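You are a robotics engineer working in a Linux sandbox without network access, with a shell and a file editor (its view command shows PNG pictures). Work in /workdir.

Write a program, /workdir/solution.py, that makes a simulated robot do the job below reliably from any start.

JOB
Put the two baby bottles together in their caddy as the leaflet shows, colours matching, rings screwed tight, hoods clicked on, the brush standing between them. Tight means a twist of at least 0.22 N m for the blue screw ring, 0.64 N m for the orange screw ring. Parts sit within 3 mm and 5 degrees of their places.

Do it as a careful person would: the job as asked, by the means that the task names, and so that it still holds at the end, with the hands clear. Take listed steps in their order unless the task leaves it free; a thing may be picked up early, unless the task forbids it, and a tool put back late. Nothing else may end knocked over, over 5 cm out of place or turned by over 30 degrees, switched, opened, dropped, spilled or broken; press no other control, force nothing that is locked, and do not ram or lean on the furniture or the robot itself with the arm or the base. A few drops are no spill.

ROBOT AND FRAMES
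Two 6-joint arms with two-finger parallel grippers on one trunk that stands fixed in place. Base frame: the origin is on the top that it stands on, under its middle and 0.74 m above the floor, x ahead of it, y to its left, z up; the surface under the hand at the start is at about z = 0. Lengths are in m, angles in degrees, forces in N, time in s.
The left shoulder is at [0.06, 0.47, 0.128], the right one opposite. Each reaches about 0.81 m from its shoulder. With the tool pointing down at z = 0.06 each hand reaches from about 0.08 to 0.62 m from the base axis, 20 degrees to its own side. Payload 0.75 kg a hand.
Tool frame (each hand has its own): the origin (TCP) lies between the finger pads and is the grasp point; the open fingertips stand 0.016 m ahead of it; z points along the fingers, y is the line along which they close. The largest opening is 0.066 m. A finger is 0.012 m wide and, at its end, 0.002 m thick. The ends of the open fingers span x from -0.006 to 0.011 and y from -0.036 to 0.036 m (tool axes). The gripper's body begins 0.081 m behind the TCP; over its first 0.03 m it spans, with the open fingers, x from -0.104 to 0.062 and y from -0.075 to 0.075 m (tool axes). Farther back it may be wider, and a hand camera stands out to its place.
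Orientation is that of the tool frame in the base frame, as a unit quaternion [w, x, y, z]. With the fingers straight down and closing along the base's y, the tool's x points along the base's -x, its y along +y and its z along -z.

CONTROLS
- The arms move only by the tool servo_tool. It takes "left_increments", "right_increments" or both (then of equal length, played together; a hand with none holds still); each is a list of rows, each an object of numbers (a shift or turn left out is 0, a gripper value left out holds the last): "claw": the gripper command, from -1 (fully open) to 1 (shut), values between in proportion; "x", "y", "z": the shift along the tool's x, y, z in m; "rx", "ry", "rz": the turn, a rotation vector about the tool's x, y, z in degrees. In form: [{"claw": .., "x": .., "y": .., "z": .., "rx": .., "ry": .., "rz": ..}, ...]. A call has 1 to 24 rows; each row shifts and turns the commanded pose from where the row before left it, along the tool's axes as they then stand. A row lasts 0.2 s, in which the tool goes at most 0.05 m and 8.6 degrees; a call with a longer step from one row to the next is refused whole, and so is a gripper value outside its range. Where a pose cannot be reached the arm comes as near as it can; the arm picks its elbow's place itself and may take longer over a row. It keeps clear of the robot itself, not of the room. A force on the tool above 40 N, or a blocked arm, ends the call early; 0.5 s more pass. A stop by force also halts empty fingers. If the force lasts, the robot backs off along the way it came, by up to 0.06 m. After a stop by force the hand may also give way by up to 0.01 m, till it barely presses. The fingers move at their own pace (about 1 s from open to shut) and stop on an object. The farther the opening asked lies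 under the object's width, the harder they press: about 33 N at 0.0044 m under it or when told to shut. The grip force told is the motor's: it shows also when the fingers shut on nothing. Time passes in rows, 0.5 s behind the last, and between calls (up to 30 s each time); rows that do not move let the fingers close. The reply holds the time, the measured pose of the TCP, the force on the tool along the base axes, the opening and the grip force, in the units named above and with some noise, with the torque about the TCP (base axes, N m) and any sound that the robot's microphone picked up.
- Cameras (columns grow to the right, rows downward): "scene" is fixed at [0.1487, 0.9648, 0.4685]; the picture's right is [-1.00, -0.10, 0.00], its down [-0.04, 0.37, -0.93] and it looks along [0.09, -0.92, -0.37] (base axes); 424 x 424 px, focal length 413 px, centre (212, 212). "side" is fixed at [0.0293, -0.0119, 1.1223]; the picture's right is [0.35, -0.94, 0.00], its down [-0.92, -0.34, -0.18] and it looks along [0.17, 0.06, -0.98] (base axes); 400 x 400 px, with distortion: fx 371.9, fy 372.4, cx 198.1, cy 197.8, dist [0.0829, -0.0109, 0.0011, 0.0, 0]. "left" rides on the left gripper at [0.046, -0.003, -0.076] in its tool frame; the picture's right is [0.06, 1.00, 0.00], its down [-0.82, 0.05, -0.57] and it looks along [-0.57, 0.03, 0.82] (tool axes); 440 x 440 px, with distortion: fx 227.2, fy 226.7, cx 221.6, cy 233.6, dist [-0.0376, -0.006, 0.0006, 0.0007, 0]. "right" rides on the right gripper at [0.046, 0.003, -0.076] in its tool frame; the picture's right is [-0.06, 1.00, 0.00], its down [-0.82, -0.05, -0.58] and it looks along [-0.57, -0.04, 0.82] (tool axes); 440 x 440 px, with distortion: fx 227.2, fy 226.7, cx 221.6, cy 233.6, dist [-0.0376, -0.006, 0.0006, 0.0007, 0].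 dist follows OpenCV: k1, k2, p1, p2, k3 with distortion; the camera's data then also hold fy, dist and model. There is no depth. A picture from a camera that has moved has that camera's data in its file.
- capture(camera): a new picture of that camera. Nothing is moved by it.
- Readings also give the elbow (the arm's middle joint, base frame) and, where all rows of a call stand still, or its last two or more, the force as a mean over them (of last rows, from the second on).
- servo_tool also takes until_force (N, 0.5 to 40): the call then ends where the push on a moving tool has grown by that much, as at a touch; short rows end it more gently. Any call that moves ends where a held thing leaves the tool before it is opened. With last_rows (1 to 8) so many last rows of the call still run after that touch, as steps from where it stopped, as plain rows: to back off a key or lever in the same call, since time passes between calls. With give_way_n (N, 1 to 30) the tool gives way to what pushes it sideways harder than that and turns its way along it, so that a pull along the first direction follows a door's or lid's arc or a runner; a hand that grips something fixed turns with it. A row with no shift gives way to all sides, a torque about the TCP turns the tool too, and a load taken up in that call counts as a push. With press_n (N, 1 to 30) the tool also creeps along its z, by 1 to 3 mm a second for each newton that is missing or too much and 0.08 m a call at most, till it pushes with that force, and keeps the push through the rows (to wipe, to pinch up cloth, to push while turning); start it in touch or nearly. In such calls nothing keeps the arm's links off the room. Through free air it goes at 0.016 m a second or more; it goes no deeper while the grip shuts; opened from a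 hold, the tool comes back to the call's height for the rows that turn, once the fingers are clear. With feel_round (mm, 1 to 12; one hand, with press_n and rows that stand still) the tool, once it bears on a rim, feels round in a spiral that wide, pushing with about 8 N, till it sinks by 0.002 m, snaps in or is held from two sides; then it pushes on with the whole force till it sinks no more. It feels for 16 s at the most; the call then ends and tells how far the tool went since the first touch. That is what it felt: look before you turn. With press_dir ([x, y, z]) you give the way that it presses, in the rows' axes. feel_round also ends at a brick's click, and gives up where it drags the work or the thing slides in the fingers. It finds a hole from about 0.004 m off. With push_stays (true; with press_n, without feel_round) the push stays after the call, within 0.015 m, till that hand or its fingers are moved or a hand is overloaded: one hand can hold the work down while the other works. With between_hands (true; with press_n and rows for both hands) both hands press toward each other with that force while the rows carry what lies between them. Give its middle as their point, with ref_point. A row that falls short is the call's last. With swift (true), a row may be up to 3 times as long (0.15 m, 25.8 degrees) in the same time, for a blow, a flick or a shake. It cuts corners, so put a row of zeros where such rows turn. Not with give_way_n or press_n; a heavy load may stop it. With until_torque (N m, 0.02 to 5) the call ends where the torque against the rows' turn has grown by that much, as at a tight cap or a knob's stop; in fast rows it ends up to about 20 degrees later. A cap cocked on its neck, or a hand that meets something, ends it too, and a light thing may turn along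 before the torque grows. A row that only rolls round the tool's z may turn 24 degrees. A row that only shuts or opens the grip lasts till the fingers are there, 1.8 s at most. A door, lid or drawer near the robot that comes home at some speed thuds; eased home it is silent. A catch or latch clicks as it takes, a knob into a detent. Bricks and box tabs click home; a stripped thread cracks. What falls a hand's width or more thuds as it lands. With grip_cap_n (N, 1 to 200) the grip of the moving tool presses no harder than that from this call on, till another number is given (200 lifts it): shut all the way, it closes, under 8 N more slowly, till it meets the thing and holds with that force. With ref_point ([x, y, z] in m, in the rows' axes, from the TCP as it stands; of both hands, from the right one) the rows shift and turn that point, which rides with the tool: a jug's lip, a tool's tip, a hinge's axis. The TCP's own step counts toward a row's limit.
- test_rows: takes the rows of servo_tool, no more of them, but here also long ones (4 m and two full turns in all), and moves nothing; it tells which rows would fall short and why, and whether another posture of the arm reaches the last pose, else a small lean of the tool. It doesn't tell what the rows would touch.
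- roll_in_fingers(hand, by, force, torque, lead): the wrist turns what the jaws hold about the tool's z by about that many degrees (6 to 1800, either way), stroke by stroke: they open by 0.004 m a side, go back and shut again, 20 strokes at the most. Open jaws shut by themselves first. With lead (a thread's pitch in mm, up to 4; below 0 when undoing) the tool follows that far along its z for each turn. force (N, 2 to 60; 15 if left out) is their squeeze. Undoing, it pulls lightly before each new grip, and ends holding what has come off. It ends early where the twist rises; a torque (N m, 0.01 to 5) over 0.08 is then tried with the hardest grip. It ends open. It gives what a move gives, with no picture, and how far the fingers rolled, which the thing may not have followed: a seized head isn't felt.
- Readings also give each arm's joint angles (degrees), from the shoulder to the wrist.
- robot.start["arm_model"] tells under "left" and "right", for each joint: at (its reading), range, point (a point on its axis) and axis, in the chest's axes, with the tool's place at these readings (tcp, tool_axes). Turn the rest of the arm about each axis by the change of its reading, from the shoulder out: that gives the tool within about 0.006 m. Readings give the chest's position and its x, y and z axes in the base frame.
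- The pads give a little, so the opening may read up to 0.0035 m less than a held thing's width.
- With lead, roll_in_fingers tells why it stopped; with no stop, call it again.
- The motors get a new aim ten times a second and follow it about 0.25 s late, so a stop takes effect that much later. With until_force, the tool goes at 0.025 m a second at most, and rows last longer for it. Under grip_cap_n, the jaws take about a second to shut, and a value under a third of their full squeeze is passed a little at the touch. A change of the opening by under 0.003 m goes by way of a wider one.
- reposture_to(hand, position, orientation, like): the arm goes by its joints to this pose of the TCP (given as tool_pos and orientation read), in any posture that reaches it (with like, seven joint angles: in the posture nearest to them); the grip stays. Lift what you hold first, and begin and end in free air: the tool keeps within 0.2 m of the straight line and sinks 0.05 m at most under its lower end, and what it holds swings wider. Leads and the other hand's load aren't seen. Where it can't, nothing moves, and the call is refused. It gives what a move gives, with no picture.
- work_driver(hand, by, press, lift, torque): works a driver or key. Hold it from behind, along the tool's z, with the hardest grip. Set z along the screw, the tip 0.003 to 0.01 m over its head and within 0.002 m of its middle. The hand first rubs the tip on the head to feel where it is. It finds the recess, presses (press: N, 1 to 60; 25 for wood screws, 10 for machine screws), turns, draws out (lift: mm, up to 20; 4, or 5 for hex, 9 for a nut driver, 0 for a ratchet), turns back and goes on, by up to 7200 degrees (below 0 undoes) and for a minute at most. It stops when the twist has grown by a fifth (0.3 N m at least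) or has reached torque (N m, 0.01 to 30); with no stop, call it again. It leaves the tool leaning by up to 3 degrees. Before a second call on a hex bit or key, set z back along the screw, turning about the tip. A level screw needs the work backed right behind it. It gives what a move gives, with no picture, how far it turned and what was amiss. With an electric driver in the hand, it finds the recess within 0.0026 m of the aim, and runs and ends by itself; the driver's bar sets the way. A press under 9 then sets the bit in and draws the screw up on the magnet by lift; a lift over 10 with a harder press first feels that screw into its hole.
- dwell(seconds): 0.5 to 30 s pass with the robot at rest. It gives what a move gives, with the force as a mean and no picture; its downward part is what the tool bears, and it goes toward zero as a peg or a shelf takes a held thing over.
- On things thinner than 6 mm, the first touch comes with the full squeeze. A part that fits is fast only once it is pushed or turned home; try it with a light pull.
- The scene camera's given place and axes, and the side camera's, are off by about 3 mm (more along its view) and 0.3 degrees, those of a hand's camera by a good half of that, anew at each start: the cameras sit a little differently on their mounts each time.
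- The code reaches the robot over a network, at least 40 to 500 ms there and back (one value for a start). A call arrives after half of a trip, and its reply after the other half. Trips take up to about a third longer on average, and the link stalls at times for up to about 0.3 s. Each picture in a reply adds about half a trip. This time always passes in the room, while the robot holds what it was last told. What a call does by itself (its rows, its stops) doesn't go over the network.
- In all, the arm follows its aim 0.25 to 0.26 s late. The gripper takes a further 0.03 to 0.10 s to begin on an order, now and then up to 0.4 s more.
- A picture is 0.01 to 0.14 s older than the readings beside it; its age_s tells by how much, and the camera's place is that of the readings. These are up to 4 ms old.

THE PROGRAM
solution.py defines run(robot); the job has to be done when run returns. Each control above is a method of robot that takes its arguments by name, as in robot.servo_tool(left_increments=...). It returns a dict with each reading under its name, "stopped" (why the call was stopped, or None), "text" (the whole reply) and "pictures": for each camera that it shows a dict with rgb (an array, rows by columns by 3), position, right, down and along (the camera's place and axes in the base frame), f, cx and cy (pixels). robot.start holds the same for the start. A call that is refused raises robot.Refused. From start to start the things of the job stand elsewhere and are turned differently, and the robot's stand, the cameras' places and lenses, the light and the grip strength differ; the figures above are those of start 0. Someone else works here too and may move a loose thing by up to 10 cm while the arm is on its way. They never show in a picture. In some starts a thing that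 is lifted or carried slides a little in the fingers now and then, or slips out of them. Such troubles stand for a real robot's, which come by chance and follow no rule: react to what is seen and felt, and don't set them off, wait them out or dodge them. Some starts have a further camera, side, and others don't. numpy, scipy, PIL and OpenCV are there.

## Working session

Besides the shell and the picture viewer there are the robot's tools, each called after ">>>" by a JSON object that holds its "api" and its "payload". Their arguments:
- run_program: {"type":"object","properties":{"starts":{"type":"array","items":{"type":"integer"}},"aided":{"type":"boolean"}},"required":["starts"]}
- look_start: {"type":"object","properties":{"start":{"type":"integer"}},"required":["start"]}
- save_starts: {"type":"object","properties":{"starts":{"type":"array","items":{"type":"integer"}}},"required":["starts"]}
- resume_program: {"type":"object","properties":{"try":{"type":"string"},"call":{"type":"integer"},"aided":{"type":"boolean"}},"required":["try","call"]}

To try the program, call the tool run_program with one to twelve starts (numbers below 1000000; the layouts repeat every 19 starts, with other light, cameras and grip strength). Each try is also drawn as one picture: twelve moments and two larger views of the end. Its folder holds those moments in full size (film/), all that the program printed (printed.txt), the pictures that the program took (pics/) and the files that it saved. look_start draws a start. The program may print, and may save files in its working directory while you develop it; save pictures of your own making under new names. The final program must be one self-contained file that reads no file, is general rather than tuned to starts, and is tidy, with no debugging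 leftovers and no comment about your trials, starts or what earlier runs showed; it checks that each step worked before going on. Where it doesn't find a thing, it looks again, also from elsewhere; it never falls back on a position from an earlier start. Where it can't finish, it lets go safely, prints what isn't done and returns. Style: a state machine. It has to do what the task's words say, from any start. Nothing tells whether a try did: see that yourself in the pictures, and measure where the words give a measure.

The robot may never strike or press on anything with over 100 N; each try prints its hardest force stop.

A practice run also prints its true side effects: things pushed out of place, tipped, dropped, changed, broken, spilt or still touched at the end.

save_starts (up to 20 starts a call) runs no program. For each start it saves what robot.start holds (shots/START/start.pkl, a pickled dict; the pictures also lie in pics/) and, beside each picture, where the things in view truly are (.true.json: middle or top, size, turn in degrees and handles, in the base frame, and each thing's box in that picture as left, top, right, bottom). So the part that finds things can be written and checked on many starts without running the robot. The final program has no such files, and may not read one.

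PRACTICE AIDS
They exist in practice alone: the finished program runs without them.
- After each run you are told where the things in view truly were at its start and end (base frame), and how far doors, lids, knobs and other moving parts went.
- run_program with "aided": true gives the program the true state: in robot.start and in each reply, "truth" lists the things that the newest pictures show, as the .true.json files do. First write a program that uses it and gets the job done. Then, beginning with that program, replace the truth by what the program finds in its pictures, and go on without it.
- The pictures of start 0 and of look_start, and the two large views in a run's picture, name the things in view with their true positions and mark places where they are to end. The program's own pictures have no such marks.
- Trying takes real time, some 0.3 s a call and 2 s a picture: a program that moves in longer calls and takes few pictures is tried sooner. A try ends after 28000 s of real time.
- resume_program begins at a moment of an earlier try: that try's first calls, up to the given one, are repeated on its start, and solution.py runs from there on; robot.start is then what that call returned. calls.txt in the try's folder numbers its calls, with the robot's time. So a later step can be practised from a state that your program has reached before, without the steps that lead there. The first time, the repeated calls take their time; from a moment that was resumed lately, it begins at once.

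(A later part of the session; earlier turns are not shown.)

```bash
cd /workdir; cat src/a_head.py src/b_arm.py
```

```text
"""Assembles two baby bottles in their caddy: bottles, vent tubes, teats, rings, hoods, brush.

The hand cameras find the caddy, which also calibrates both arms, and then the parts. A state
machine fetches one part after the other, checks the grip, places the part and checks its seat.
Lengths are in metres and angles in radians unless a name says otherwise.
"""
import collections
import functools
import itertools

import cv2
import numpy as np
from scipy.optimize import least_squares
from scipy.spatial.transform import Rotation

DEG = np.pi / 180
UP = np.array([0.0, 0.0, 1.0])
SIDES = ("left", "right")
OTHER = {"left": "right", "right": "left"}


class Trouble(Exception):
    """A step did not work; the state machine decides what follows."""


def norm(v):
    return np.sqrt(np.square(v).sum(-1))


def cross(a, b):
    a, b = np.asarray(a), np.asarray(b)
    return a[..., [1, 2, 0]] * b[..., [2, 0, 1]] - a[..., [2, 0, 1]] * b[..., [1, 2, 0]]


def unit(v):
    return v / np.maximum(norm(v), 1e-12)[..., None]


def turn(vector):
    return cv2.Rodrigues(np.asarray(vector, float))[0]


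def turn_of(matrix):
    return Rotation.from_matrix(matrix).as_rotvec()


def about_y(a):
    c, s = np.cos(a), np.sin(a)
    return np.array([[c, 0, s], [0, 1, 0], [-s, 0, c]])


def about_z(a):
    c, s = np.cos(a), np.sin(a)
    return np.array([[c, -s, 0], [s, c, 0], [0, 0, 1]])


def flat(angle):
    return np.array([np.cos(angle), np.sin(angle), 0.0])


def wrap(angle):
    return (angle + np.pi) % (2 * np.pi) - np.pi


def angle_between(a, b):
    return float(np.arccos(np.clip(a @ b, -1, 1)))


def aligning(a, b):
    """The smallest turn that takes direction a to direction b."""
    axis = cross(a, b)
    if norm(axis) < 1e-9:
        return np.eye(3) if a @ b > 0 else turn(np.pi * unit(cross(a, [0.6, 0.8, 0.1])))
    return turn(unit(axis) * angle_between(a, b))


def facing(heading, pitch=0.0):
    """Tool axes: fingers down, then leaned by pitch toward the heading; they close across it."""
    return about_z(heading) @ about_y(-pitch) @ np.diag([-1.0, 1.0, -1.0])


# ---------------------------------------------------------------------------------------- arms

SHOULDER = {"left": np.array([0.06, 0.47, 0.1279]), "right": np.array([0.06, -0.47, 0.1279])}
JOINT_SIGN = {"left": np.array([-1.0, 1, 1, -1, 1, -1]), "right": np.ones(6)}
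UPPER_ARM, UPPER_ARM_BEND, FOREARM, HAND = 0.30585, 11.22 * DEG, 0.3, 0.1998
JOINT_LOW = np.array([-170, -100, 18, -168, -101, -168]) * DEG
JOINT_HIGH = np.array([170, 68, 170, 168, 122, 168]) * DEG
STRAIGHT_WRIST = 12 * DEG
FRICTION_BAND = np.array([0.22, 0.55, 0.42, 0.06, 0.06, 0.2]) * DEG
JOINT_STIFFNESS = np.array([43.0, 265, 227, 78, 37, 10.4])
AIM_SCATTER = 0.14 * DEG
USUAL_SAG = np.array([0, -1.1, -0.6, 0, 0, 0]) * DEG
SAG_RANGE = np.array([0.6, 1.4, 1.2, 0.8, 0.8, 0.8]) * DEG
FULL_GAP = 0.066
ASKED_STOPS = ("as much as was asked", "the amount asked")


def within_limits(q, spare=0.0):
    return q is not None and (q > JOINT_LOW + spare).all() and (q < JOINT_HIGH - spare).all() and abs(q[4]) > STRAIGHT_WRIST + spare


def outreach(q):
    """How far the wrist stands out from the arm's upright axis."""
    return UPPER_ARM * np.sin(q[1] + UPPER_ARM_BEND) + FOREARM * np.sin(q[1] + q[2])


def flipped(q):
    """The other posture of the wrist for the same pose of the tool."""
    return np.array([*q[:3], wrap(q[3] + np.pi), -q[4], wrap(q[5] + np.pi)])


class Chain:
    """The kinematics of one arm, whose base may be shifted and tilted a little."""

    def __init__(self, side, base_error=np.zeros(5)):
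        self.shoulder, self.base = SHOULDER[side] + base_error[:3], turn([*base_error[3:], 0])

    def links(self, q):
        """Elbow, wrist, TCP, tool axes and the six joint axes."""
        waist = self.base @ about_z(q[0])
        elbow = self.shoulder + waist @ about_y(q[1] + UPPER_ARM_BEND)[:, 2] * UPPER_ARM
        fore = waist @ about_y(q[1] + q[2])
        wrist = elbow + fore[:, 2] * FOREARM
        hand = fore @ about_z(q[3]) @ about_y(q[4])
        axes = np.array([waist[:, 2], waist[:, 1], waist[:, 1], fore[:, 2], hand[:, 1], hand[:, 2]])
        return elbow, wrist, wrist + hand[:, 2] * HAND, hand @ about_z(q[5]), axes

    def pose(self, q):
        return self.links(q)[2:4]

    def jacobian(self, q):
        elbow, wrist, tcp, _, axes = self.links(q)
        pivots = np.array([self.shoulder, self.shoulder, elbow, wrist, wrist, wrist])
        return np.vstack([cross(axes, tcp - pivots).T, axes.T])

    def posture(self, p, R, bent_back=False):
        """The joint angles that put the tool at p, R, or None."""
        w = (p - R[:, 2] * HAND - self.shoulder) @ self.base
        reach = np.hypot(w[0], w[1])
        c = (reach ** 2 + w[2] ** 2 - UPPER_ARM ** 2 - FOREARM ** 2) / (2 * UPPER_ARM * FOREARM)
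        if abs(c) > 1:
            return None
        bend, waist = np.arccos(c), np.arctan2(w[1], w[0])
        lean = np.arctan2(reach, w[2]) - np.arctan2(FOREARM * np.sin(bend), UPPER_ARM + FOREARM * np.cos(bend))
        M = (self.base @ about_z(waist) @ about_y(lean + bend)).T @ R
        q = np.array([waist, lean - UPPER_ARM_BEND, bend + UPPER_ARM_BEND, np.arctan2(M[1, 2], M[0, 2]),
                      np.arccos(np.clip(M[2, 2], -1, 1)), np.arctan2(M[2, 1], -M[2, 0])])
        return flipped(q) if bent_back else q

    def straight(self, q, p, R, step=0.02, spare=-4 * DEG):
        """Postures along the straight way from q to the pose p, R, or None where it breaks off."""
        p0, R0 = self.pose(q)
        swing = turn_of(R0.T @ R)
        count = max(1, int(np.ceil(max(norm(p - p0) / step, norm(swing) / (6 * DEG)))))
        path = []
        for t in np.arange(1, count + 1) / count:
            following = self.posture(p0 + (p - p0) * t, R0 @ turn(swing * t), q[4] < 0)
            if not within_limits(following, spare) or np.abs(following - q).max() > 30 * DEG:
                return None
            q = following
            path.append(q)
        return path


class Arm:
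    """One arm. Postures are true ones: the reading plus the calibrated offset of each joint."""

    def __init__(self, link, side):
        self.link, self.side = link, side
        self.nominal = Chain(side)
        self.calibrate(np.zeros(17))
        self.sag = USUAL_SAG.copy()
        self.aim, self.aim_known, self.gap_asked = self.joints_read(), False, None

    def calibrate(self, errors):
        """Takes the errors of the six joints, of the camera's mount (six) and of the base (five)."""
        self.errors, self.offset, self.chain = errors, errors[:6], Chain(self.side, errors[12:])

    def reading(self, name):
        return self.link.state[f"{self.side}_{name}"]

    def joints_read(self):
        """The joint readings, refined by the finer reading of the tool's pose."""
        coarse = np.array(self.reading("joint angles"))[[0, 1, 3, 4, 5, 6]] * DEG * JOINT_SIGN[self.side]
        R = Rotation.from_quat(np.roll(self.reading("orientation"), -1)).as_matrix()
        p0, R0 = self.nominal.pose(coarse)
        weight = np.repeat([12.0, 0.7], 3)
        A = np.vstack([self.nominal.jacobian(coarse) * weight[:, None], np.eye(6)])
        b = np.r_[np.r_[self.reading("tool_pos") - p0, turn_of(R @ R0.T)] * weight, np.zeros(6)]
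        return coarse + np.linalg.lstsq(A, b, rcond=None)[0]

    @property
    def q(self):
        return self.joints_read() + self.offset

    @property
    def pose(self):
        return self.chain.pose(self.q)

    @property
    def gap(self):
        return self.reading("finger_gap")

    @property
    def force(self):
        return np.array(self.link.state.get(f"{self.side}_mean force", self.reading("ft_force")))

    @property
    def twist(self):
        """The torque on the tool about the vertical."""
        return self.reading("ft_torque")[2]

    def rows_to(self, aims, step):
        """Rows that take the commanded posture through the aims, none of them too long."""
        rows = []
        for aim in aims:
            start, count = self.aim, 1
            while True:
                poses = [self.nominal.pose(start + (aim - start) * i / count) for i in range(count + 1)]
                part = np.array([np.r_[A.T @ (b - a), turn_of(A.T @ B) / DEG] for (a, A), (b, B) in zip(poses, poses[1:])])
                excess = max(norm(part[:, :3]).max() / step, norm(part[:, 3:]).max() / 8.4)
                if excess <= 1:
                    break
                count = max(count + 1, int(count * excess))
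            rows += [dict(zip(("x", "y", "z", "rx", "ry", "rz"), map(float, row))) for row in part]
            self.aim = aim
        return rows

    def send(self, rows, **options):
        """Plays the rows; returns whether a touch or a twist that was asked for ended them."""
        for i in range(0, len(rows), 24):
            reply = self.link.call("servo_tool", **{f"{self.side}_increments": rows[i:i + 24]}, **options)
            stopped = reply["stopped"] or "out of reach" * ("out of reach" in reply["text"])
            if stopped:
                self.aim, self.aim_known = self.joints_read() + self.sag * ("now the measured" not in stopped), False
                self.gap_asked = None
                if not any(stop in stopped for stop in ASKED_STOPS):
                    raise Trouble(f"{self.side} arm: {stopped.split(';')[0]}")
                return True
        return False

    def follow(self, path, step=0.035, rest=2, load=np.zeros(6), **options):
        """Moves through the postures while the tool exerts a load (force and torque, base axes).

        Each joint is led by its friction band and by what it will give way under the load.
        """
        q, lead, aims = self.q, np.zeros(6), []
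        start = q
        for following in path:
            moved = np.abs(following - q) > 0.04 * DEG
            lead, q = np.where(moved, np.sign(following - q), lead), np.where(moved, following, q)
            torque = load @ self.chain.jacobian(following)
            friction = np.where(lead != 0, lead, np.clip(torque, -1, 1)) * FRICTION_BAND
            aims.append(following - self.offset + self.sag + friction + torque / JOINT_STIFFNESS)
        stopped = self.send(self.rows_to(aims, step) + [{}] * rest, **options)
        if rest >= 2 and not stopped and not load.any():
            surprise = np.clip(path[-1] - self.q, -0.8 * DEG, 0.8 * DEG)
            self.sag += surprise * np.abs(lead) * np.where(np.abs(path[-1] - start) > 3 * DEG, 0.7, 0.35)
            self.sag = np.clip(self.sag, USUAL_SAG - SAG_RANGE, USUAL_SAG + SAG_RANGE)
        return stopped

    def travel(self, corners):
        """Moves briskly through postures; where the wrist turns over, the robot leads it by its joints."""
        if not self.aim_known:
            self.reposture(self.q)
        path, q = [], self.q
        for corner in corners:
            if q[4] * corner[4] < 0:
                shares = np.clip((abs(q[4]) + np.array([-1, 1]) * STRAIGHT_WRIST) / abs(corner[4] - q[4]), 0, 1)
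                before, after = q + np.outer(shares, corner - q)
                self.follow(path + [before], step=0.045, rest=1)
                self.reposture(after)
                path, q = [], after
            path += [q + 0.93 * (corner - q)] * (corner is corners[-1]) + [corner]
            q = corner
        self.follow(path, step=0.045)

    def slide(self, p, R=None, step=0.02, **options):
        """Moves the tool along a straight line."""
        path = self.chain.straight(self.q, p, self.pose[1] if R is None else R, step)
        if path is None:
            raise Trouble(f"the {self.side} arm cannot follow a straight line here")
        return self.follow(path, step=step + 0.015, **options)

    def reach_for(self, p, R):
        """Moves the tool toward a pose along a straight line, as far as the arm can."""
        start = self.pose[0]
        for share in (1, 0.8, 0.6, 0.4, 0.2):
            path = self.chain.straight(self.q, start + share * (p - start), R)
            if path:
                self.follow(path)
                break

    def settle(self, p, R, across, along, point=np.zeros(3), tries=3):
        """Trims the pose until a point of the tool is where it would be with the tool at p, R.

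        The big joints move only where the wrist cannot do it, since each move of theirs scatters.
        """
        weight = 1 / np.array([across, across, along, 1.6 * DEG, 1.6 * DEG, 2 * DEG])
        for _ in range(tries):
            q = self.q
            p0, R0 = self.chain.pose(q)
            error = np.r_[p + R @ point - p0 - R0 @ point, turn_of(R @ R0.T)] * weight
            if max(norm(error[:2]), abs(error[2]), norm(error[3:])) < 1:
                return True
            if norm(p - p0) > 0.012 or norm(turn_of(R @ R0.T)) > 5 * DEG:
                self.slide(p, R)
                continue
            J = self.chain.jacobian(q)
            J[:3] += cross(J[3:].T, R0 @ point).T
            J *= weight[:, None]
            choices = []
            for big in itertools.product((False, True), repeat=3):
                free = np.array(big + (True,) * 3)
                A = np.vstack([J[:, free], np.eye(free.sum()) / (10 * DEG)])
                change = np.zeros(6)
                change[free] = np.linalg.lstsq(A, np.r_[error, np.zeros(free.sum())], rcond=None)[0]
                cost = np.sum((error - J @ change) ** 2) + 0.15 * np.sum((J[:, free] * AIM_SCATTER) ** 2)
                choices.append((cost, change))
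            self.follow([q + min(choices, key=lambda c: c[0])[1]])
        return False

    def relax(self):
        """Commands the posture that the arm has, so that it stops pushing."""
        self.follow([self.q], rest=1)

    def set_gap(self, gap):
        if gap != self.gap_asked:
            self.gap_asked = gap
            self.send([{"claw": float(np.clip(1 - 2 * gap / FULL_GAP, -1, 1))}])

    def reposture(self, q):
        """Goes by the joints to a posture, which also makes the commanded pose known exactly."""
        aim = q - self.offset + self.sag
        p, R = self.nominal.pose(aim)
        self.link.call("reposture_to", hand=self.side, position=p.tolist(),
                       orientation=np.roll(Rotation.from_matrix(R).as_quat(), 1).tolist(),
                       like=np.insert(aim * JOINT_SIGN[self.side] / DEG, 2, 0).tolist())
        self.aim, self.aim_known = aim, True


class Link:
    """The connection to the robot, with its latest readings."""

    def __init__(self, robot):
        self.robot, self.state, self.sounds = robot, robot.start, []
        self.arms = {side: Arm(self, side) for side in SIDES}

    def call(self, name, **arguments):
        try:
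            reply = getattr(self.robot, name)(**arguments)
        except self.robot.Refused as refusal:
            raise Trouble(f"the robot refused {name}: {refusal}") from refusal
        if "left_tool_pos" in reply:
            self.state = reply
        self.sounds += [line for line in reply["text"].splitlines() if line.startswith("heard")]
        return reply

    def heard(self, sound):
        return any(sound in line for line in self.sounds)
```

```bash
cd /workdir; cat src/c_shapes.py src/d_space.py src/e_view.py
```

```text
# -------------------------------------------------------------------------------------- shapes


class Lathe:
    """A round shape from its profile: (radius, height) in mm, from the foot upward.

    Each of the pieces names the first and last profile point of a convex part of the solid;
    lying names the two that it rests on when it has fallen; its colour ends at the coloured height.
    """

    def __init__(self, profile, pieces, lying=None, coloured=np.inf):
        self.profile = np.array(profile, float) / 1000
        self.height, self.radius = self.profile[-1, 1], self.profile[:, 0].max()
        self.lying, self.coloured = lying, coloured / 1000
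        self.pieces = [self.bounding_planes(self.profile[a:b + 1]) for a, b in pieces]
        closed = np.vstack([[0, self.profile[0, 1]], self.profile, [0, self.profile[-1, 1]]])
        steps = np.diff(closed, axis=0)
        self.slopes = np.arctan2(-steps[:, 0], steps[:, 1])

    @staticmethod
    def bounding_planes(profile):
        slopes = {0.0} | {round(float(np.arctan2(a[0] - b[0], b[1] - a[1])), 1)
                          for a, b in zip(profile, profile[1:]) if b[1] - a[1] > 0.004}
        planes = [[0, 0, 1, profile[:, 1].max()], [0, 0, -1, -profile[:, 1].min()]]
        for slope in slopes:
            c, s = np.cos(slope), np.sin(slope)
            planes += [[c * np.cos(a), c * np.sin(a), s, (profile @ [c, s]).max()] for a in np.arange(12) * np.pi / 6]
        return np.array(planes)

    @functools.lru_cache(None)
    def marks(self, spacing):
        """Points spread along the flanks (radius, height, slope) and around the rims."""
        flanks, rims = [], []
        for a, b, slope in zip(self.profile, self.profile[1:], self.slopes[1:]):
            count = int(round(norm(b - a) / spacing)) * (np.cos(slope) > 1e-3)
            flanks += [(*(a + (b - a) * (i + 0.5) / count), slope) for i in range(count)]
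        for (r, h), below, above in zip(self.profile, self.slopes, self.slopes[1:]):
            count = int(2 * np.pi * r / spacing) * (above > below)
            rims += [(r, h, (i + 0.5) * 2 * np.pi / count, below, above) for i in range(count)]
        return np.reshape(flanks, (-1, 3)).T, np.reshape(rims, (-1, 5)).T

    def outline(self, eye, spacing):
        """Points and normals where rays from the eye graze the shape, all in its own frame."""
        distance, bearing = max(np.hypot(eye[0], eye[1]), 1e-6), np.arctan2(eye[1], eye[0])
        (r, h, slope), rims = self.marks(1.25 ** round(np.log(spacing) / np.log(1.25)))
        c = (r + np.tan(slope) * (h - eye[2])) / distance
        flank = np.array([r, h, np.arccos(np.clip(c, -1, 1)), slope])[:, np.abs(c) < 1]
        r, h, around, below, above = rims
        slope = np.arctan((distance * np.cos(around) - r) / (h - eye[2] + 1e-9))
        rim = np.array([r, h, around, slope])[:, (slope > below) & (slope < above)]
        r, h, around, slope = np.hstack([flank, flank * [[1], [1], [-1], [1]], rim])
        c, s = np.cos(around + bearing), np.sin(around + bearing)
        points, normals = np.array([r * c, r * s, h]).T, np.array([np.cos(slope) * c, np.cos(slope) * s, np.sin(slope)]).T
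        outermost = ~self.pierced(eye, points + 0.0008 * normals) & (h < self.coloured)
        return points[outermost], normals[outermost]

    def pierced(self, eye, points):
        """Which of the rays from the eye through the points meet the shape."""
        rays = points - eye
        crossings = eye[:2] + ((self.profile[:, 1] - eye[2]) / (rays[:, 2:] + 1e-9))[..., None] * rays[:, None, :2]
        nearest = eye - rays * (rays[:, :2] @ eye[:2] / (norm(rays[:, :2]) ** 2 + 1e-12))[:, None]
        return (norm(crossings) < self.profile[:, 0]).any(1) | (norm(nearest[:, :2]) < self.radius_at(nearest[:, 2]))

    def radius_at(self, height):
        return np.interp(height, self.profile[:, 1] + 1e-9 * np.arange(len(self.profile)), self.profile[:, 0], 0, 0)

    def lowest(self, axis):
        """How far the shape reaches below its foot when its axis points this way."""
        return float((self.profile @ [norm(axis[:2]), -axis[2]]).max())

    def balls(self):
        """Balls that roughly fill the shape, as rows of x, y, z, radius."""
        balls = []
        for h in np.linspace(0.004, self.height - 0.004, int(self.height / 0.014) + 2):
            r = max(self.radius_at(h - 0.004), self.radius_at(h + 0.004), 0.006)
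            balls += [[0, 0, h, r]] if r < 0.01 else [[*((r - 0.007) * flat(a))[:2], h, 0.007] for a in np.arange(8) * np.pi / 4]
        return np.array(balls)


class Block:
    """A convex prism: a section in y and z (mm, anticlockwise), drawn out along x."""

    def __init__(self, length, section):
        section, half = np.array(section, float) / 1000, length / 2000
        self.height, self.radius = section[:, 1].max(), half
        steps = unit(np.roll(section, -1, 0) - section)
        sides = np.c_[np.zeros(len(section)), steps[:, 1], -steps[:, 0]]
        ends = np.array([[1.0, 0, 0], [-1.0, 0, 0]])
        self.pieces = [np.c_[np.vstack([sides, ends]), np.r_[np.sum(sides[:, 1:] * section, 1), half, half]]]
        self.edges = []
        for i, (a, b) in enumerate(zip(section, np.roll(section, -1, 0))):
            self.edges.append((np.r_[-half, a], np.r_[half, a], sides[i - 1], sides[i]))
            self.edges += [(np.r_[end[0] * half, a], np.r_[end[0] * half, b], sides[i], end) for end in ends]

    def outline(self, eye, spacing):
        points, normals = [], []
        for a, b, one, other in self.edges:
            if (one @ (eye - a)) * (other @ (eye - a)) < 0:
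                count = max(2, int(norm(b - a) / spacing / 2))
                normal = unit(cross(b - a, eye - a))
                points.append(a + np.outer((np.arange(count) + 0.5) / count, b - a))
                normals.append(np.tile(normal * np.sign(normal @ (one + other)), (count, 1)))
        return np.vstack(points), np.vstack(normals)


SHAPES = {
    "bottle": Lathe([(24.6, 0), (27.1, 4), (27.1, 93), (21.6, 102), (21.6, 118)], [(0, 3), (3, 4)], lying=(1, 2)),
    "tube": Lathe([(3.8, 0), (3.8, 56), (17, 56), (17, 62), (21, 62), (21, 71), (11.5, 71), (11.5, 75)],
                  [(0, 1), (2, 3), (4, 5), (6, 7)], lying=(0, 4)),
    "teat": Lathe([(21, 0), (21, 3), (16.8, 3), (16.8, 15), (14.8, 21.5), (6.5, 28), (5.5, 32), (6.3, 38), (4, 44)],
                  [(0, 1), (2, 5), (5, 8)], lying=(1, 7)),
    "ring": Lathe([(27.7, 0), (27.7, 19.5), (25.3, 19.5), (25.3, 28)], [(0, 1), (2, 3)], lying=(0, 1)),
    "hood": Lathe([(28, 0), (28, 18), (23.7, 37), (14.2, 50)], [(0, 3)], lying=(1, 2)),
    "brush": Lathe([(7.6, 0), (7.6, 109), (2, 115), (9, 116), (9, 152)], [(0, 2), (3, 4)], lying=(0, 3), coloured=110),
    "print": Lathe([(30, 0), (30, 0.5)], [(0, 1)]),
    "caddy": Block(220, [(-42, 0), (42, 0), (42, 30), (-42, 30)]),
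    "stand": Block(150, [(-28, 0), (28, 0), (28, 70), (-28, 70)]),
    "leaflet": Block(420, [(-96, 0), (96, 0), (62, 265)]),
    "trunk": Lathe([(50, 0), (50, 40), (36, 60), (36, 120)], [(0, 2), (2, 3)]),
    "pole": Lathe([(26, 0), (26, 700)], [(0, 1)]),
    "arm base": Lathe([(105, 0), (105, 22), (68, 22), (68, 190)], [(0, 1), (2, 3)]),
}


class Thing:
    """Something on the table, with the place of its foot and its axes once it is found."""

    def __init__(self, kind, colour=None, foot=None, axes=None):
        self.kind, self.colour, self.shape = kind, colour, SHAPES[kind]
        self.foot, self.axes = foot, np.eye(3) if axes is None else axes

    def __str__(self):
        return f"{self.colour} {self.kind}"

    @property
    def axis(self):
        return self.axes[:, 2]

    @property
    def middle(self):
        return self.foot + self.axis * self.shape.height / 2

    def centre_at(self, height):
        return self.foot + self.axis * (height - self.foot[2]) / self.axis[2]

    def at(self, foot, axes=None):
        return Thing(self.kind, self.colour, foot, self.axes if axes is None else axes)

    def move_to(self, pose):
        self.foot, self.axes = pose.foot, pose.axes


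class Solids:
    """The convex pieces of some things, for distances and lines of sight."""

    def __init__(self, things):
        pieces = [(piece[:, :3] @ t.axes.T, piece[:, 3], t.foot) for t in things for piece in t.shape.pieces]
        self.normals = np.vstack([normals for normals, _, _ in pieces]).astype(np.float32)
        self.offsets = np.concatenate([offsets + normals @ foot for normals, offsets, foot in pieces]).astype(np.float32)
        self.starts = np.cumsum([0] + [len(offsets) for _, offsets, _ in pieces[:-1]])

    def heights(self, points):
        return self.normals @ points.T.astype(np.float32) - self.offsets[:, None]

    def distance(self, points):
        return np.maximum.reduceat(self.heights(points), self.starts).min(0)

    def hide(self, eye, points, margin=0.0):
        """Which of the points cannot be seen from the eye."""
        near, far = self.heights(eye[None]) - margin, self.heights(points) - margin
        crossing = near / np.where(np.abs(near - far) < 1e-9, 1e-9, near - far)
        entry = np.where(near > 0, np.where(far > 0, 2.0, crossing), 0.0)
        leave = np.where((near <= 0) & (far > 0), crossing, 1.0)
        return (np.maximum.reduceat(entry, self.starts) < np.minimum.reduceat(leave, self.starts)).any(0)


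FIXTURES = [Thing("trunk", foot=np.zeros(3)), Thing("pole", foot=np.array([0.0, 0.0, 0.08]), axes=about_y(-18 * DEG)),
            *(Thing("arm base", foot=SHOULDER[side] * [1, 1, 0]) for side in SIDES)]

FINGER_BALLS = np.array([(x, y, z, r) for xs, y, z, r in (
    ((-2, 2.5, 7), 2, 13.5, 2.5), ((-2, 7), 4, 6, 4), ((-3, 7), 6.5, -3, 6.5), ((-6, 9), 11, -14, 10),
    ((-11, 11), 13, -28, 12), ((-16, 16), 15, -45, 13), ((-10, 10), 17, -60, 14)) for x in xs]) / 1000
BRACKET_BALLS = np.array([(-58, 0, -120, 22)] + [(x, y, z, 20) for x, z in ((-82, -114), (-102, -108)) for y in (-10, 10)]) / 1000
PALM_BALLS = np.array([(x, y, -83, 18) for x in (-9, 6) for y in range(-63, 64, 21)] + [
    (-14, 0, -112, 36), (49, 0, -79, 14), (30, 0, -82, 10), (0, 0, -145, 30), (0, 0, -175, 32), (0, 0, -200, 36)]) / 1000
LINK_RADII = np.r_[0.045, 0.045, np.linspace(0.05, 0.032, 8)]
LINKS = len(LINK_RADII)
BRACKET = slice(LINKS, LINKS + len(BRACKET_BALLS))
FINGERS = slice(BRACKET.stop + len(PALM_BALLS), BRACKET.stop + len(PALM_BALLS) + 2 * len(FINGER_BALLS))


def hand_balls(gap):
    """Balls that cover a hand, in its tool frame: first the bracket, last the fingers."""
    finger = FINGER_BALLS + [0, gap / 2, 0, 0]
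    return np.vstack([BRACKET_BALLS, PALM_BALLS, finger, finger * [1, -1, 1, 1]])


def placed(balls, p, R):
    return np.c_[balls[:, :3] @ R.T + p, balls[:, 3]]


def arm_balls(chain, q, hand):
    """Balls that cover an arm in the base frame: first its long links, then those of the hand."""
    elbow, wrist, p, R, _ = chain.links(q)
    centres = np.vstack([elbow + np.outer([0.4, 0.2], chain.shoulder - elbow), elbow + np.outer(np.linspace(0, 0.88, 8), wrist - elbow)])
    return np.vstack([np.c_[centres, LINK_RADII], placed(hand, p, R)])


def ball_gaps(a, b):
    return norm(a[..., :, None, :3] - b[..., None, :, :3]) - a[..., :, None, 3] - b[..., None, :, 3]


# ------------------------------------------------------------------------------------ planning

TRANSIT_MARGIN = 0.03
JOINT_LEVER = np.array([0.55, 0.55, 0.45, 0.22, 0.22, 0.12])


def mirrored(side, q):
    """A posture given for the left arm, for the arm of this side."""
    return q if side == "left" else q * [-1, 1, 1, -1, 1, -1]


def travel(a, b):
    """Roughly how far the hand sweeps between two postures."""
    return float(norm((b - a) * JOINT_LEVER))


def raised(q, by):
    """The posture leaned back at the shoulder, with the hand turned as little as may be."""
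    higher = np.clip(q + np.array([0, -1, 0.35, 0, 0.65, 0]) * by, JOINT_LOW + 0.03, JOINT_HIGH - 0.03)
    if outreach(higher) < min(0.1, outreach(q) - 0.001):
        return raised(q, by / 2)
    higher[4] = max(higher[4], STRAIGHT_WRIST) if q[4] > 0 else min(higher[4], -STRAIGHT_WRIST)
    return higher


class Space:
    """The room that one arm has among the things, the fixtures, the table and the other arm."""

    def __init__(self, chain, hand, things, other):
        self.chain, self.hand, self.other = chain, hand, other
        self.solids = Solids(FIXTURES + things)

    def gaps(self, postures, table=False):
        """For each posture and each ball of the arm, the distance to the nearest obstacle."""
        balls = np.array([arm_balls(self.chain, q, self.hand) for q in postures])
        gaps = self.solids.distance(balls[..., :3].reshape(-1, 3)).reshape(balls.shape[:2])
        gaps = (np.minimum(gaps, balls[..., 2]) if table else gaps) - balls[..., 3]
        centre = balls[..., :3].mean((0, 1))
        reach = norm(balls[..., :3] - centre).max() + 0.2
        near = self.other[norm(self.other[:, :3] - centre) < reach]
        if len(near):
            gaps = np.minimum(gaps, ball_gaps(balls, near).min(-1) - 0.005)
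        gaps[:, BRACKET] = np.minimum(gaps[:, BRACKET], ball_gaps(balls[:, BRACKET], balls[:, :LINKS]).min(-1) + TRANSIT_MARGIN)
        return gaps

    def shortfall(self, corners):
        """How far a way falls short of the margin, which grows with the distance from its ends."""
        path, distances = [corners[0]], [0.0]
        for a, b in zip(corners, corners[1:]):
            count = int(travel(a, b) / 0.025) + 1
            path += [a + (b - a) * (i + 1) / count for i in range(count)]
            distances += [distances[-1] + travel(a, b) * (i + 1) / count for i in range(count)]
        if min(map(outreach, path)) < 0.05:
            return np.inf
        gaps, distances = self.gaps(path, table=True).min(1), np.array(distances)
        wanted = np.minimum(gaps[0] + 0.15 * distances, gaps[-1] + 0.15 * (distances[-1] - distances))
        if gaps.min() < min(0.01, gaps[0] - 0.002, gaps[-1] - 0.002):
            return np.inf
        return (np.minimum(wanted - 0.002, TRANSIT_MARGIN) - gaps).max()

    def lifted(self, q, height):
        """The posture with the tool so much higher, or as it is where the arm cannot do that."""
        p, R = self.chain.pose(q)
        higher = self.chain.posture(p + height * UP, R, q[4] < 0)
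        return higher if within_limits(higher) and np.abs(higher - q).max() < 50 * DEG else q

    def route(self, start, goal):
        """The corners of a free way from one posture to another, or None."""
        lifts = np.array([8, 18, 32]) * DEG
        options = [[]] + [[raised(start + (goal - start) * t, by)] for t in (0, 0.5, 1) for by in lifts]
        options += [[raised(start, a), raised(goal, b)] for a in lifts for b in lifts]
        lifted = [[self.lifted(end, height) for height in (0.05, 0.1)] for end in (start, goal)]
        options += [list(vias) for vias in itertools.product([raised(start, lifts[1])] + lifted[0], [raised(goal, lifts[1])] + lifted[1])]
        for by in lifts[1:]:
            a, b = raised(start, by), raised(goal, by)
            high = raised(np.r_[(a[0] + b[0]) / 2, np.array([-20, 85]) * DEG, (a[3:] + b[3:]) / 2], 0)
            options += [[a, high, b], [a, np.r_[a[:5], b[5]], b], [a, np.r_[b[:5], a[5]], b],
                        [a, np.r_[a[0], high[1:3], a[3:]], np.r_[b[0], high[1:3], b[3:]], b]]
        ways = sorted(([start, *vias, goal] for vias in options), key=lambda w: sum(map(travel, w, w[1:])))
        best, least = None, np.inf
        for way in ways:
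            shortfall = self.shortfall(way)
            if shortfall <= 0:
                return way[1:]
            if shortfall < least:
                best, least = way[1:], shortfall
        return (least > 0.008 and self.detour(start, goal)) or best

    def detour(self, start, goal):
        """The corners of a way found by growing two random trees of postures till they meet, or None."""
        ends, random = np.array([start, goal]), np.random.default_rng(0)
        room = self.gaps(ends, table=True).min(1) - 0.002

        def advance(a, b):
            for q in np.linspace(a, b, int(travel(a, b) / 0.025) + 2)[1:]:
                wanted = min(np.min(room + 0.08 * norm((q - ends) * JOINT_LEVER)), 0.02)
                if outreach(q) < 0.05 or self.gaps([q], table=True).min() < wanted:
                    break
                a = q
            return a
        trees = [[start]], [[goal]]
        for i in range(500):
            aim = np.clip(ends[i % 2] + random.normal(0, 0.2, 6) / JOINT_LEVER, JOINT_LOW + 0.1, JOINT_HIGH - 0.1)
            halves = []
            for tree in trees[::-1 if i % 2 else 1]:
                branch = min(tree, key=lambda way: travel(way[-1], aim))
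                aim = advance(branch[-1], aim)
                if within_limits(aim) and travel(aim, branch[-1]) > 0:
                    tree.append(branch + [aim])
                    halves.append(tree[-1])
            if len(halves) == 2 and travel(halves[0][-1], aim) < 1e-9:
                rest, corners = (halves[0] + halves[1][-2::-1])[::-1 if i % 2 else 1], []
                while len(rest) > 1:
                    rest = rest[next((k for k in range(len(rest) - 1, 1, -1) if travel(advance(rest[0], rest[k]), rest[k]) < 1e-9), 1):]
                    corners.append(rest[0])
                return corners
        return None
# -------------------------------------------------------------------------------------- vision

TABLE_SPOTS = np.array([[x, y, 0.0] for x in np.arange(0, 0.46, 0.015) for y in np.arange(-0.45, 0.46, 0.015)])
STAR = unit(np.array([v for v in itertools.product((-1, 0, 1), repeat=3) if any(v)], float))

# Against the table's grey: the hues of a colour (degrees), and the saturations where it begins and ends.
COLOURS = {"blue": (105, 165, 0.11, 9), "green": (-172, -135, 0.14, 9), "purple": (30, 70, 0.25, 9),
           "orange": (-66, -5, 0.2, 9), "wood": (-78, -56, 0.3, 1.2), "cream": (-100, -56, 0.08, 0.47)}


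def ramp(values, middle, width):
    return np.clip((values - middle) / width + 0.5, 0, 1)


def chroma(rgb):
    level = np.log(rgb + 8)
    return level[..., ::2] - level[..., 1:2]


def sample(image, pixels):
    """The image's values at an array of (column, row) positions."""
    listed = pixels.reshape(-1, 2).astype(np.float32)
    rows = listed[None] if 0 < len(listed) < 30000 else np.resize(listed, (len(listed) // 1024 + 1, 1024, 2))
    values = cv2.remap(image, rows, None, cv2.INTER_LINEAR, borderMode=cv2.BORDER_CONSTANT)
    return values.reshape(-1, *image.shape[2:])[:len(listed)].reshape(pixels.shape[:-1] + image.shape[2:])


class View:
    """A picture of a hand camera, with the place that it was taken from."""

    def __init__(self, picture, side, joints, gap, errors):
        self.side, self.joints = side, joints
        self.rgb = picture["rgb"].astype(np.float32)
        self.focal = np.array([picture["f"], picture.get("fy", picture["f"])])
        self.centre = np.array([picture["cx"], picture["cy"]]) - 0.5
        self.dist = np.array(picture.get("dist", np.zeros(5)), float)
        p, R = Chain(side).pose(joints)
        axes = Rotation.from_matrix(np.array([picture["right"], picture["down"], picture["along"]]).T).as_matrix()
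        self.mount = R.T @ (picture["position"] - p), R.T @ axes
        self.place(errors)
        self.open = self.beside_fingers(gap)
        darkest = self.rgb.min(2)
        self.grey, self.colours = np.zeros(2), {}
        self.tints = self.rgb @ np.array([[0.1, 0.1, 0.1], [0.7, -0.7, 0], [0.4, 0.4, -0.8]], np.float32).T
        self.white = darkest / np.percentile(darkest[self.open > 0], 90)

    def place(self, errors):
        """Corrects the camera's place by the errors of its arm."""
        self.tool = p, R = Chain(self.side, errors[12:]).pose(self.joints + errors[:6])
        self.eye, self.axes = p + R @ (self.mount[0] + errors[9:12]), R @ turn(errors[6:9]) @ self.mount[1]

    def project(self, points):
        local = (points - self.eye) @ self.axes
        depth = np.maximum(local[..., 2], 1e-4)
        x, y = local[..., 0] / depth, local[..., 1] / depth
        k1, k2, p1, p2, k3 = self.dist
        r2 = np.minimum(x * x + y * y, 3.0)
        radial = 1 + r2 * (k1 + r2 * (k2 + r2 * k3))
        return np.stack([x * radial + 2 * p1 * x * y + p2 * (r2 + 2 * x * x),
                         y * radial + 2 * p2 * x * y + p1 * (r2 + 2 * y * y)], -1) * self.focal + self.centre

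    def rays(self, pixels):
        normalised = (pixels - self.centre) / self.focal
        straight = cv2.undistortPoints(normalised.reshape(-1, 1, 2), np.eye(3), self.dist).reshape(-1, 2)
        return unit(np.c_[straight, np.ones(len(straight))] @ self.axes.T)

    def beside_fingers(self, gap):
        """A mask of the picture that is one where no finger stands in the way."""
        mask = np.zeros(self.rgb.shape[:2], np.uint8)
        mask[3:-3, 3:-3] = 1
        for finger in np.split(placed(hand_balls(gap)[-2 * len(FINGER_BALLS):], *self.tool), 2):
            for a in range(0, len(finger) - 3, 2):
                balls = finger[a:a + 5]
                rims = self.project(balls[:, None, :3] + balls[:, None, 3:] * STAR).reshape(-1, 2)
                cv2.fillConvexPoly(mask, cv2.convexHull(np.clip(rims, -2000, 2000).astype(np.int32)), 0)
        return mask.astype(np.float32)

    def table_chroma(self):
        pixels = self.project(TABLE_SPOTS)
        return chroma(sample(self.rgb, pixels[sample(self.open, pixels) > 0.99]))

    def colour(self, name):
        """How well each pixel matches a colour, from nought to one."""
        if name not in self.colours:
            first, last, weakest, strongest = COLOURS[name]
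            red, blue = np.moveaxis(chroma(cv2.GaussianBlur(self.rgb, (0, 0), 0.6)) - self.grey, -1, 0)
            hue, saturation = np.arctan2(blue, red) / DEG, np.hypot(red, blue)
            match = ramp(hue, first, 8) * ramp(-hue, -last, 8) * ramp(saturation, weakest, 0.6 * weakest)
            match *= ramp(-saturation, -strongest, 0.1) * ramp(self.rgb.max(2), 30, 20)
            self.colours[name] = (match * self.open).astype(np.float32)
        return self.colours[name]

    def edge_lines(self, points, tangents, normals):
        """Where points of an edge lie in the picture, and the picture's directions across it."""
        pixels, onward, outside = self.project(np.array([points, points + 1e-4 * tangents, points + 1e-4 * normals]))
        along = unit(onward - pixels)
        across = along[:, ::-1] * [-1, 1]
        return pixels, across * np.sign(np.sum((outside - pixels) * across, 1))[:, None]
```

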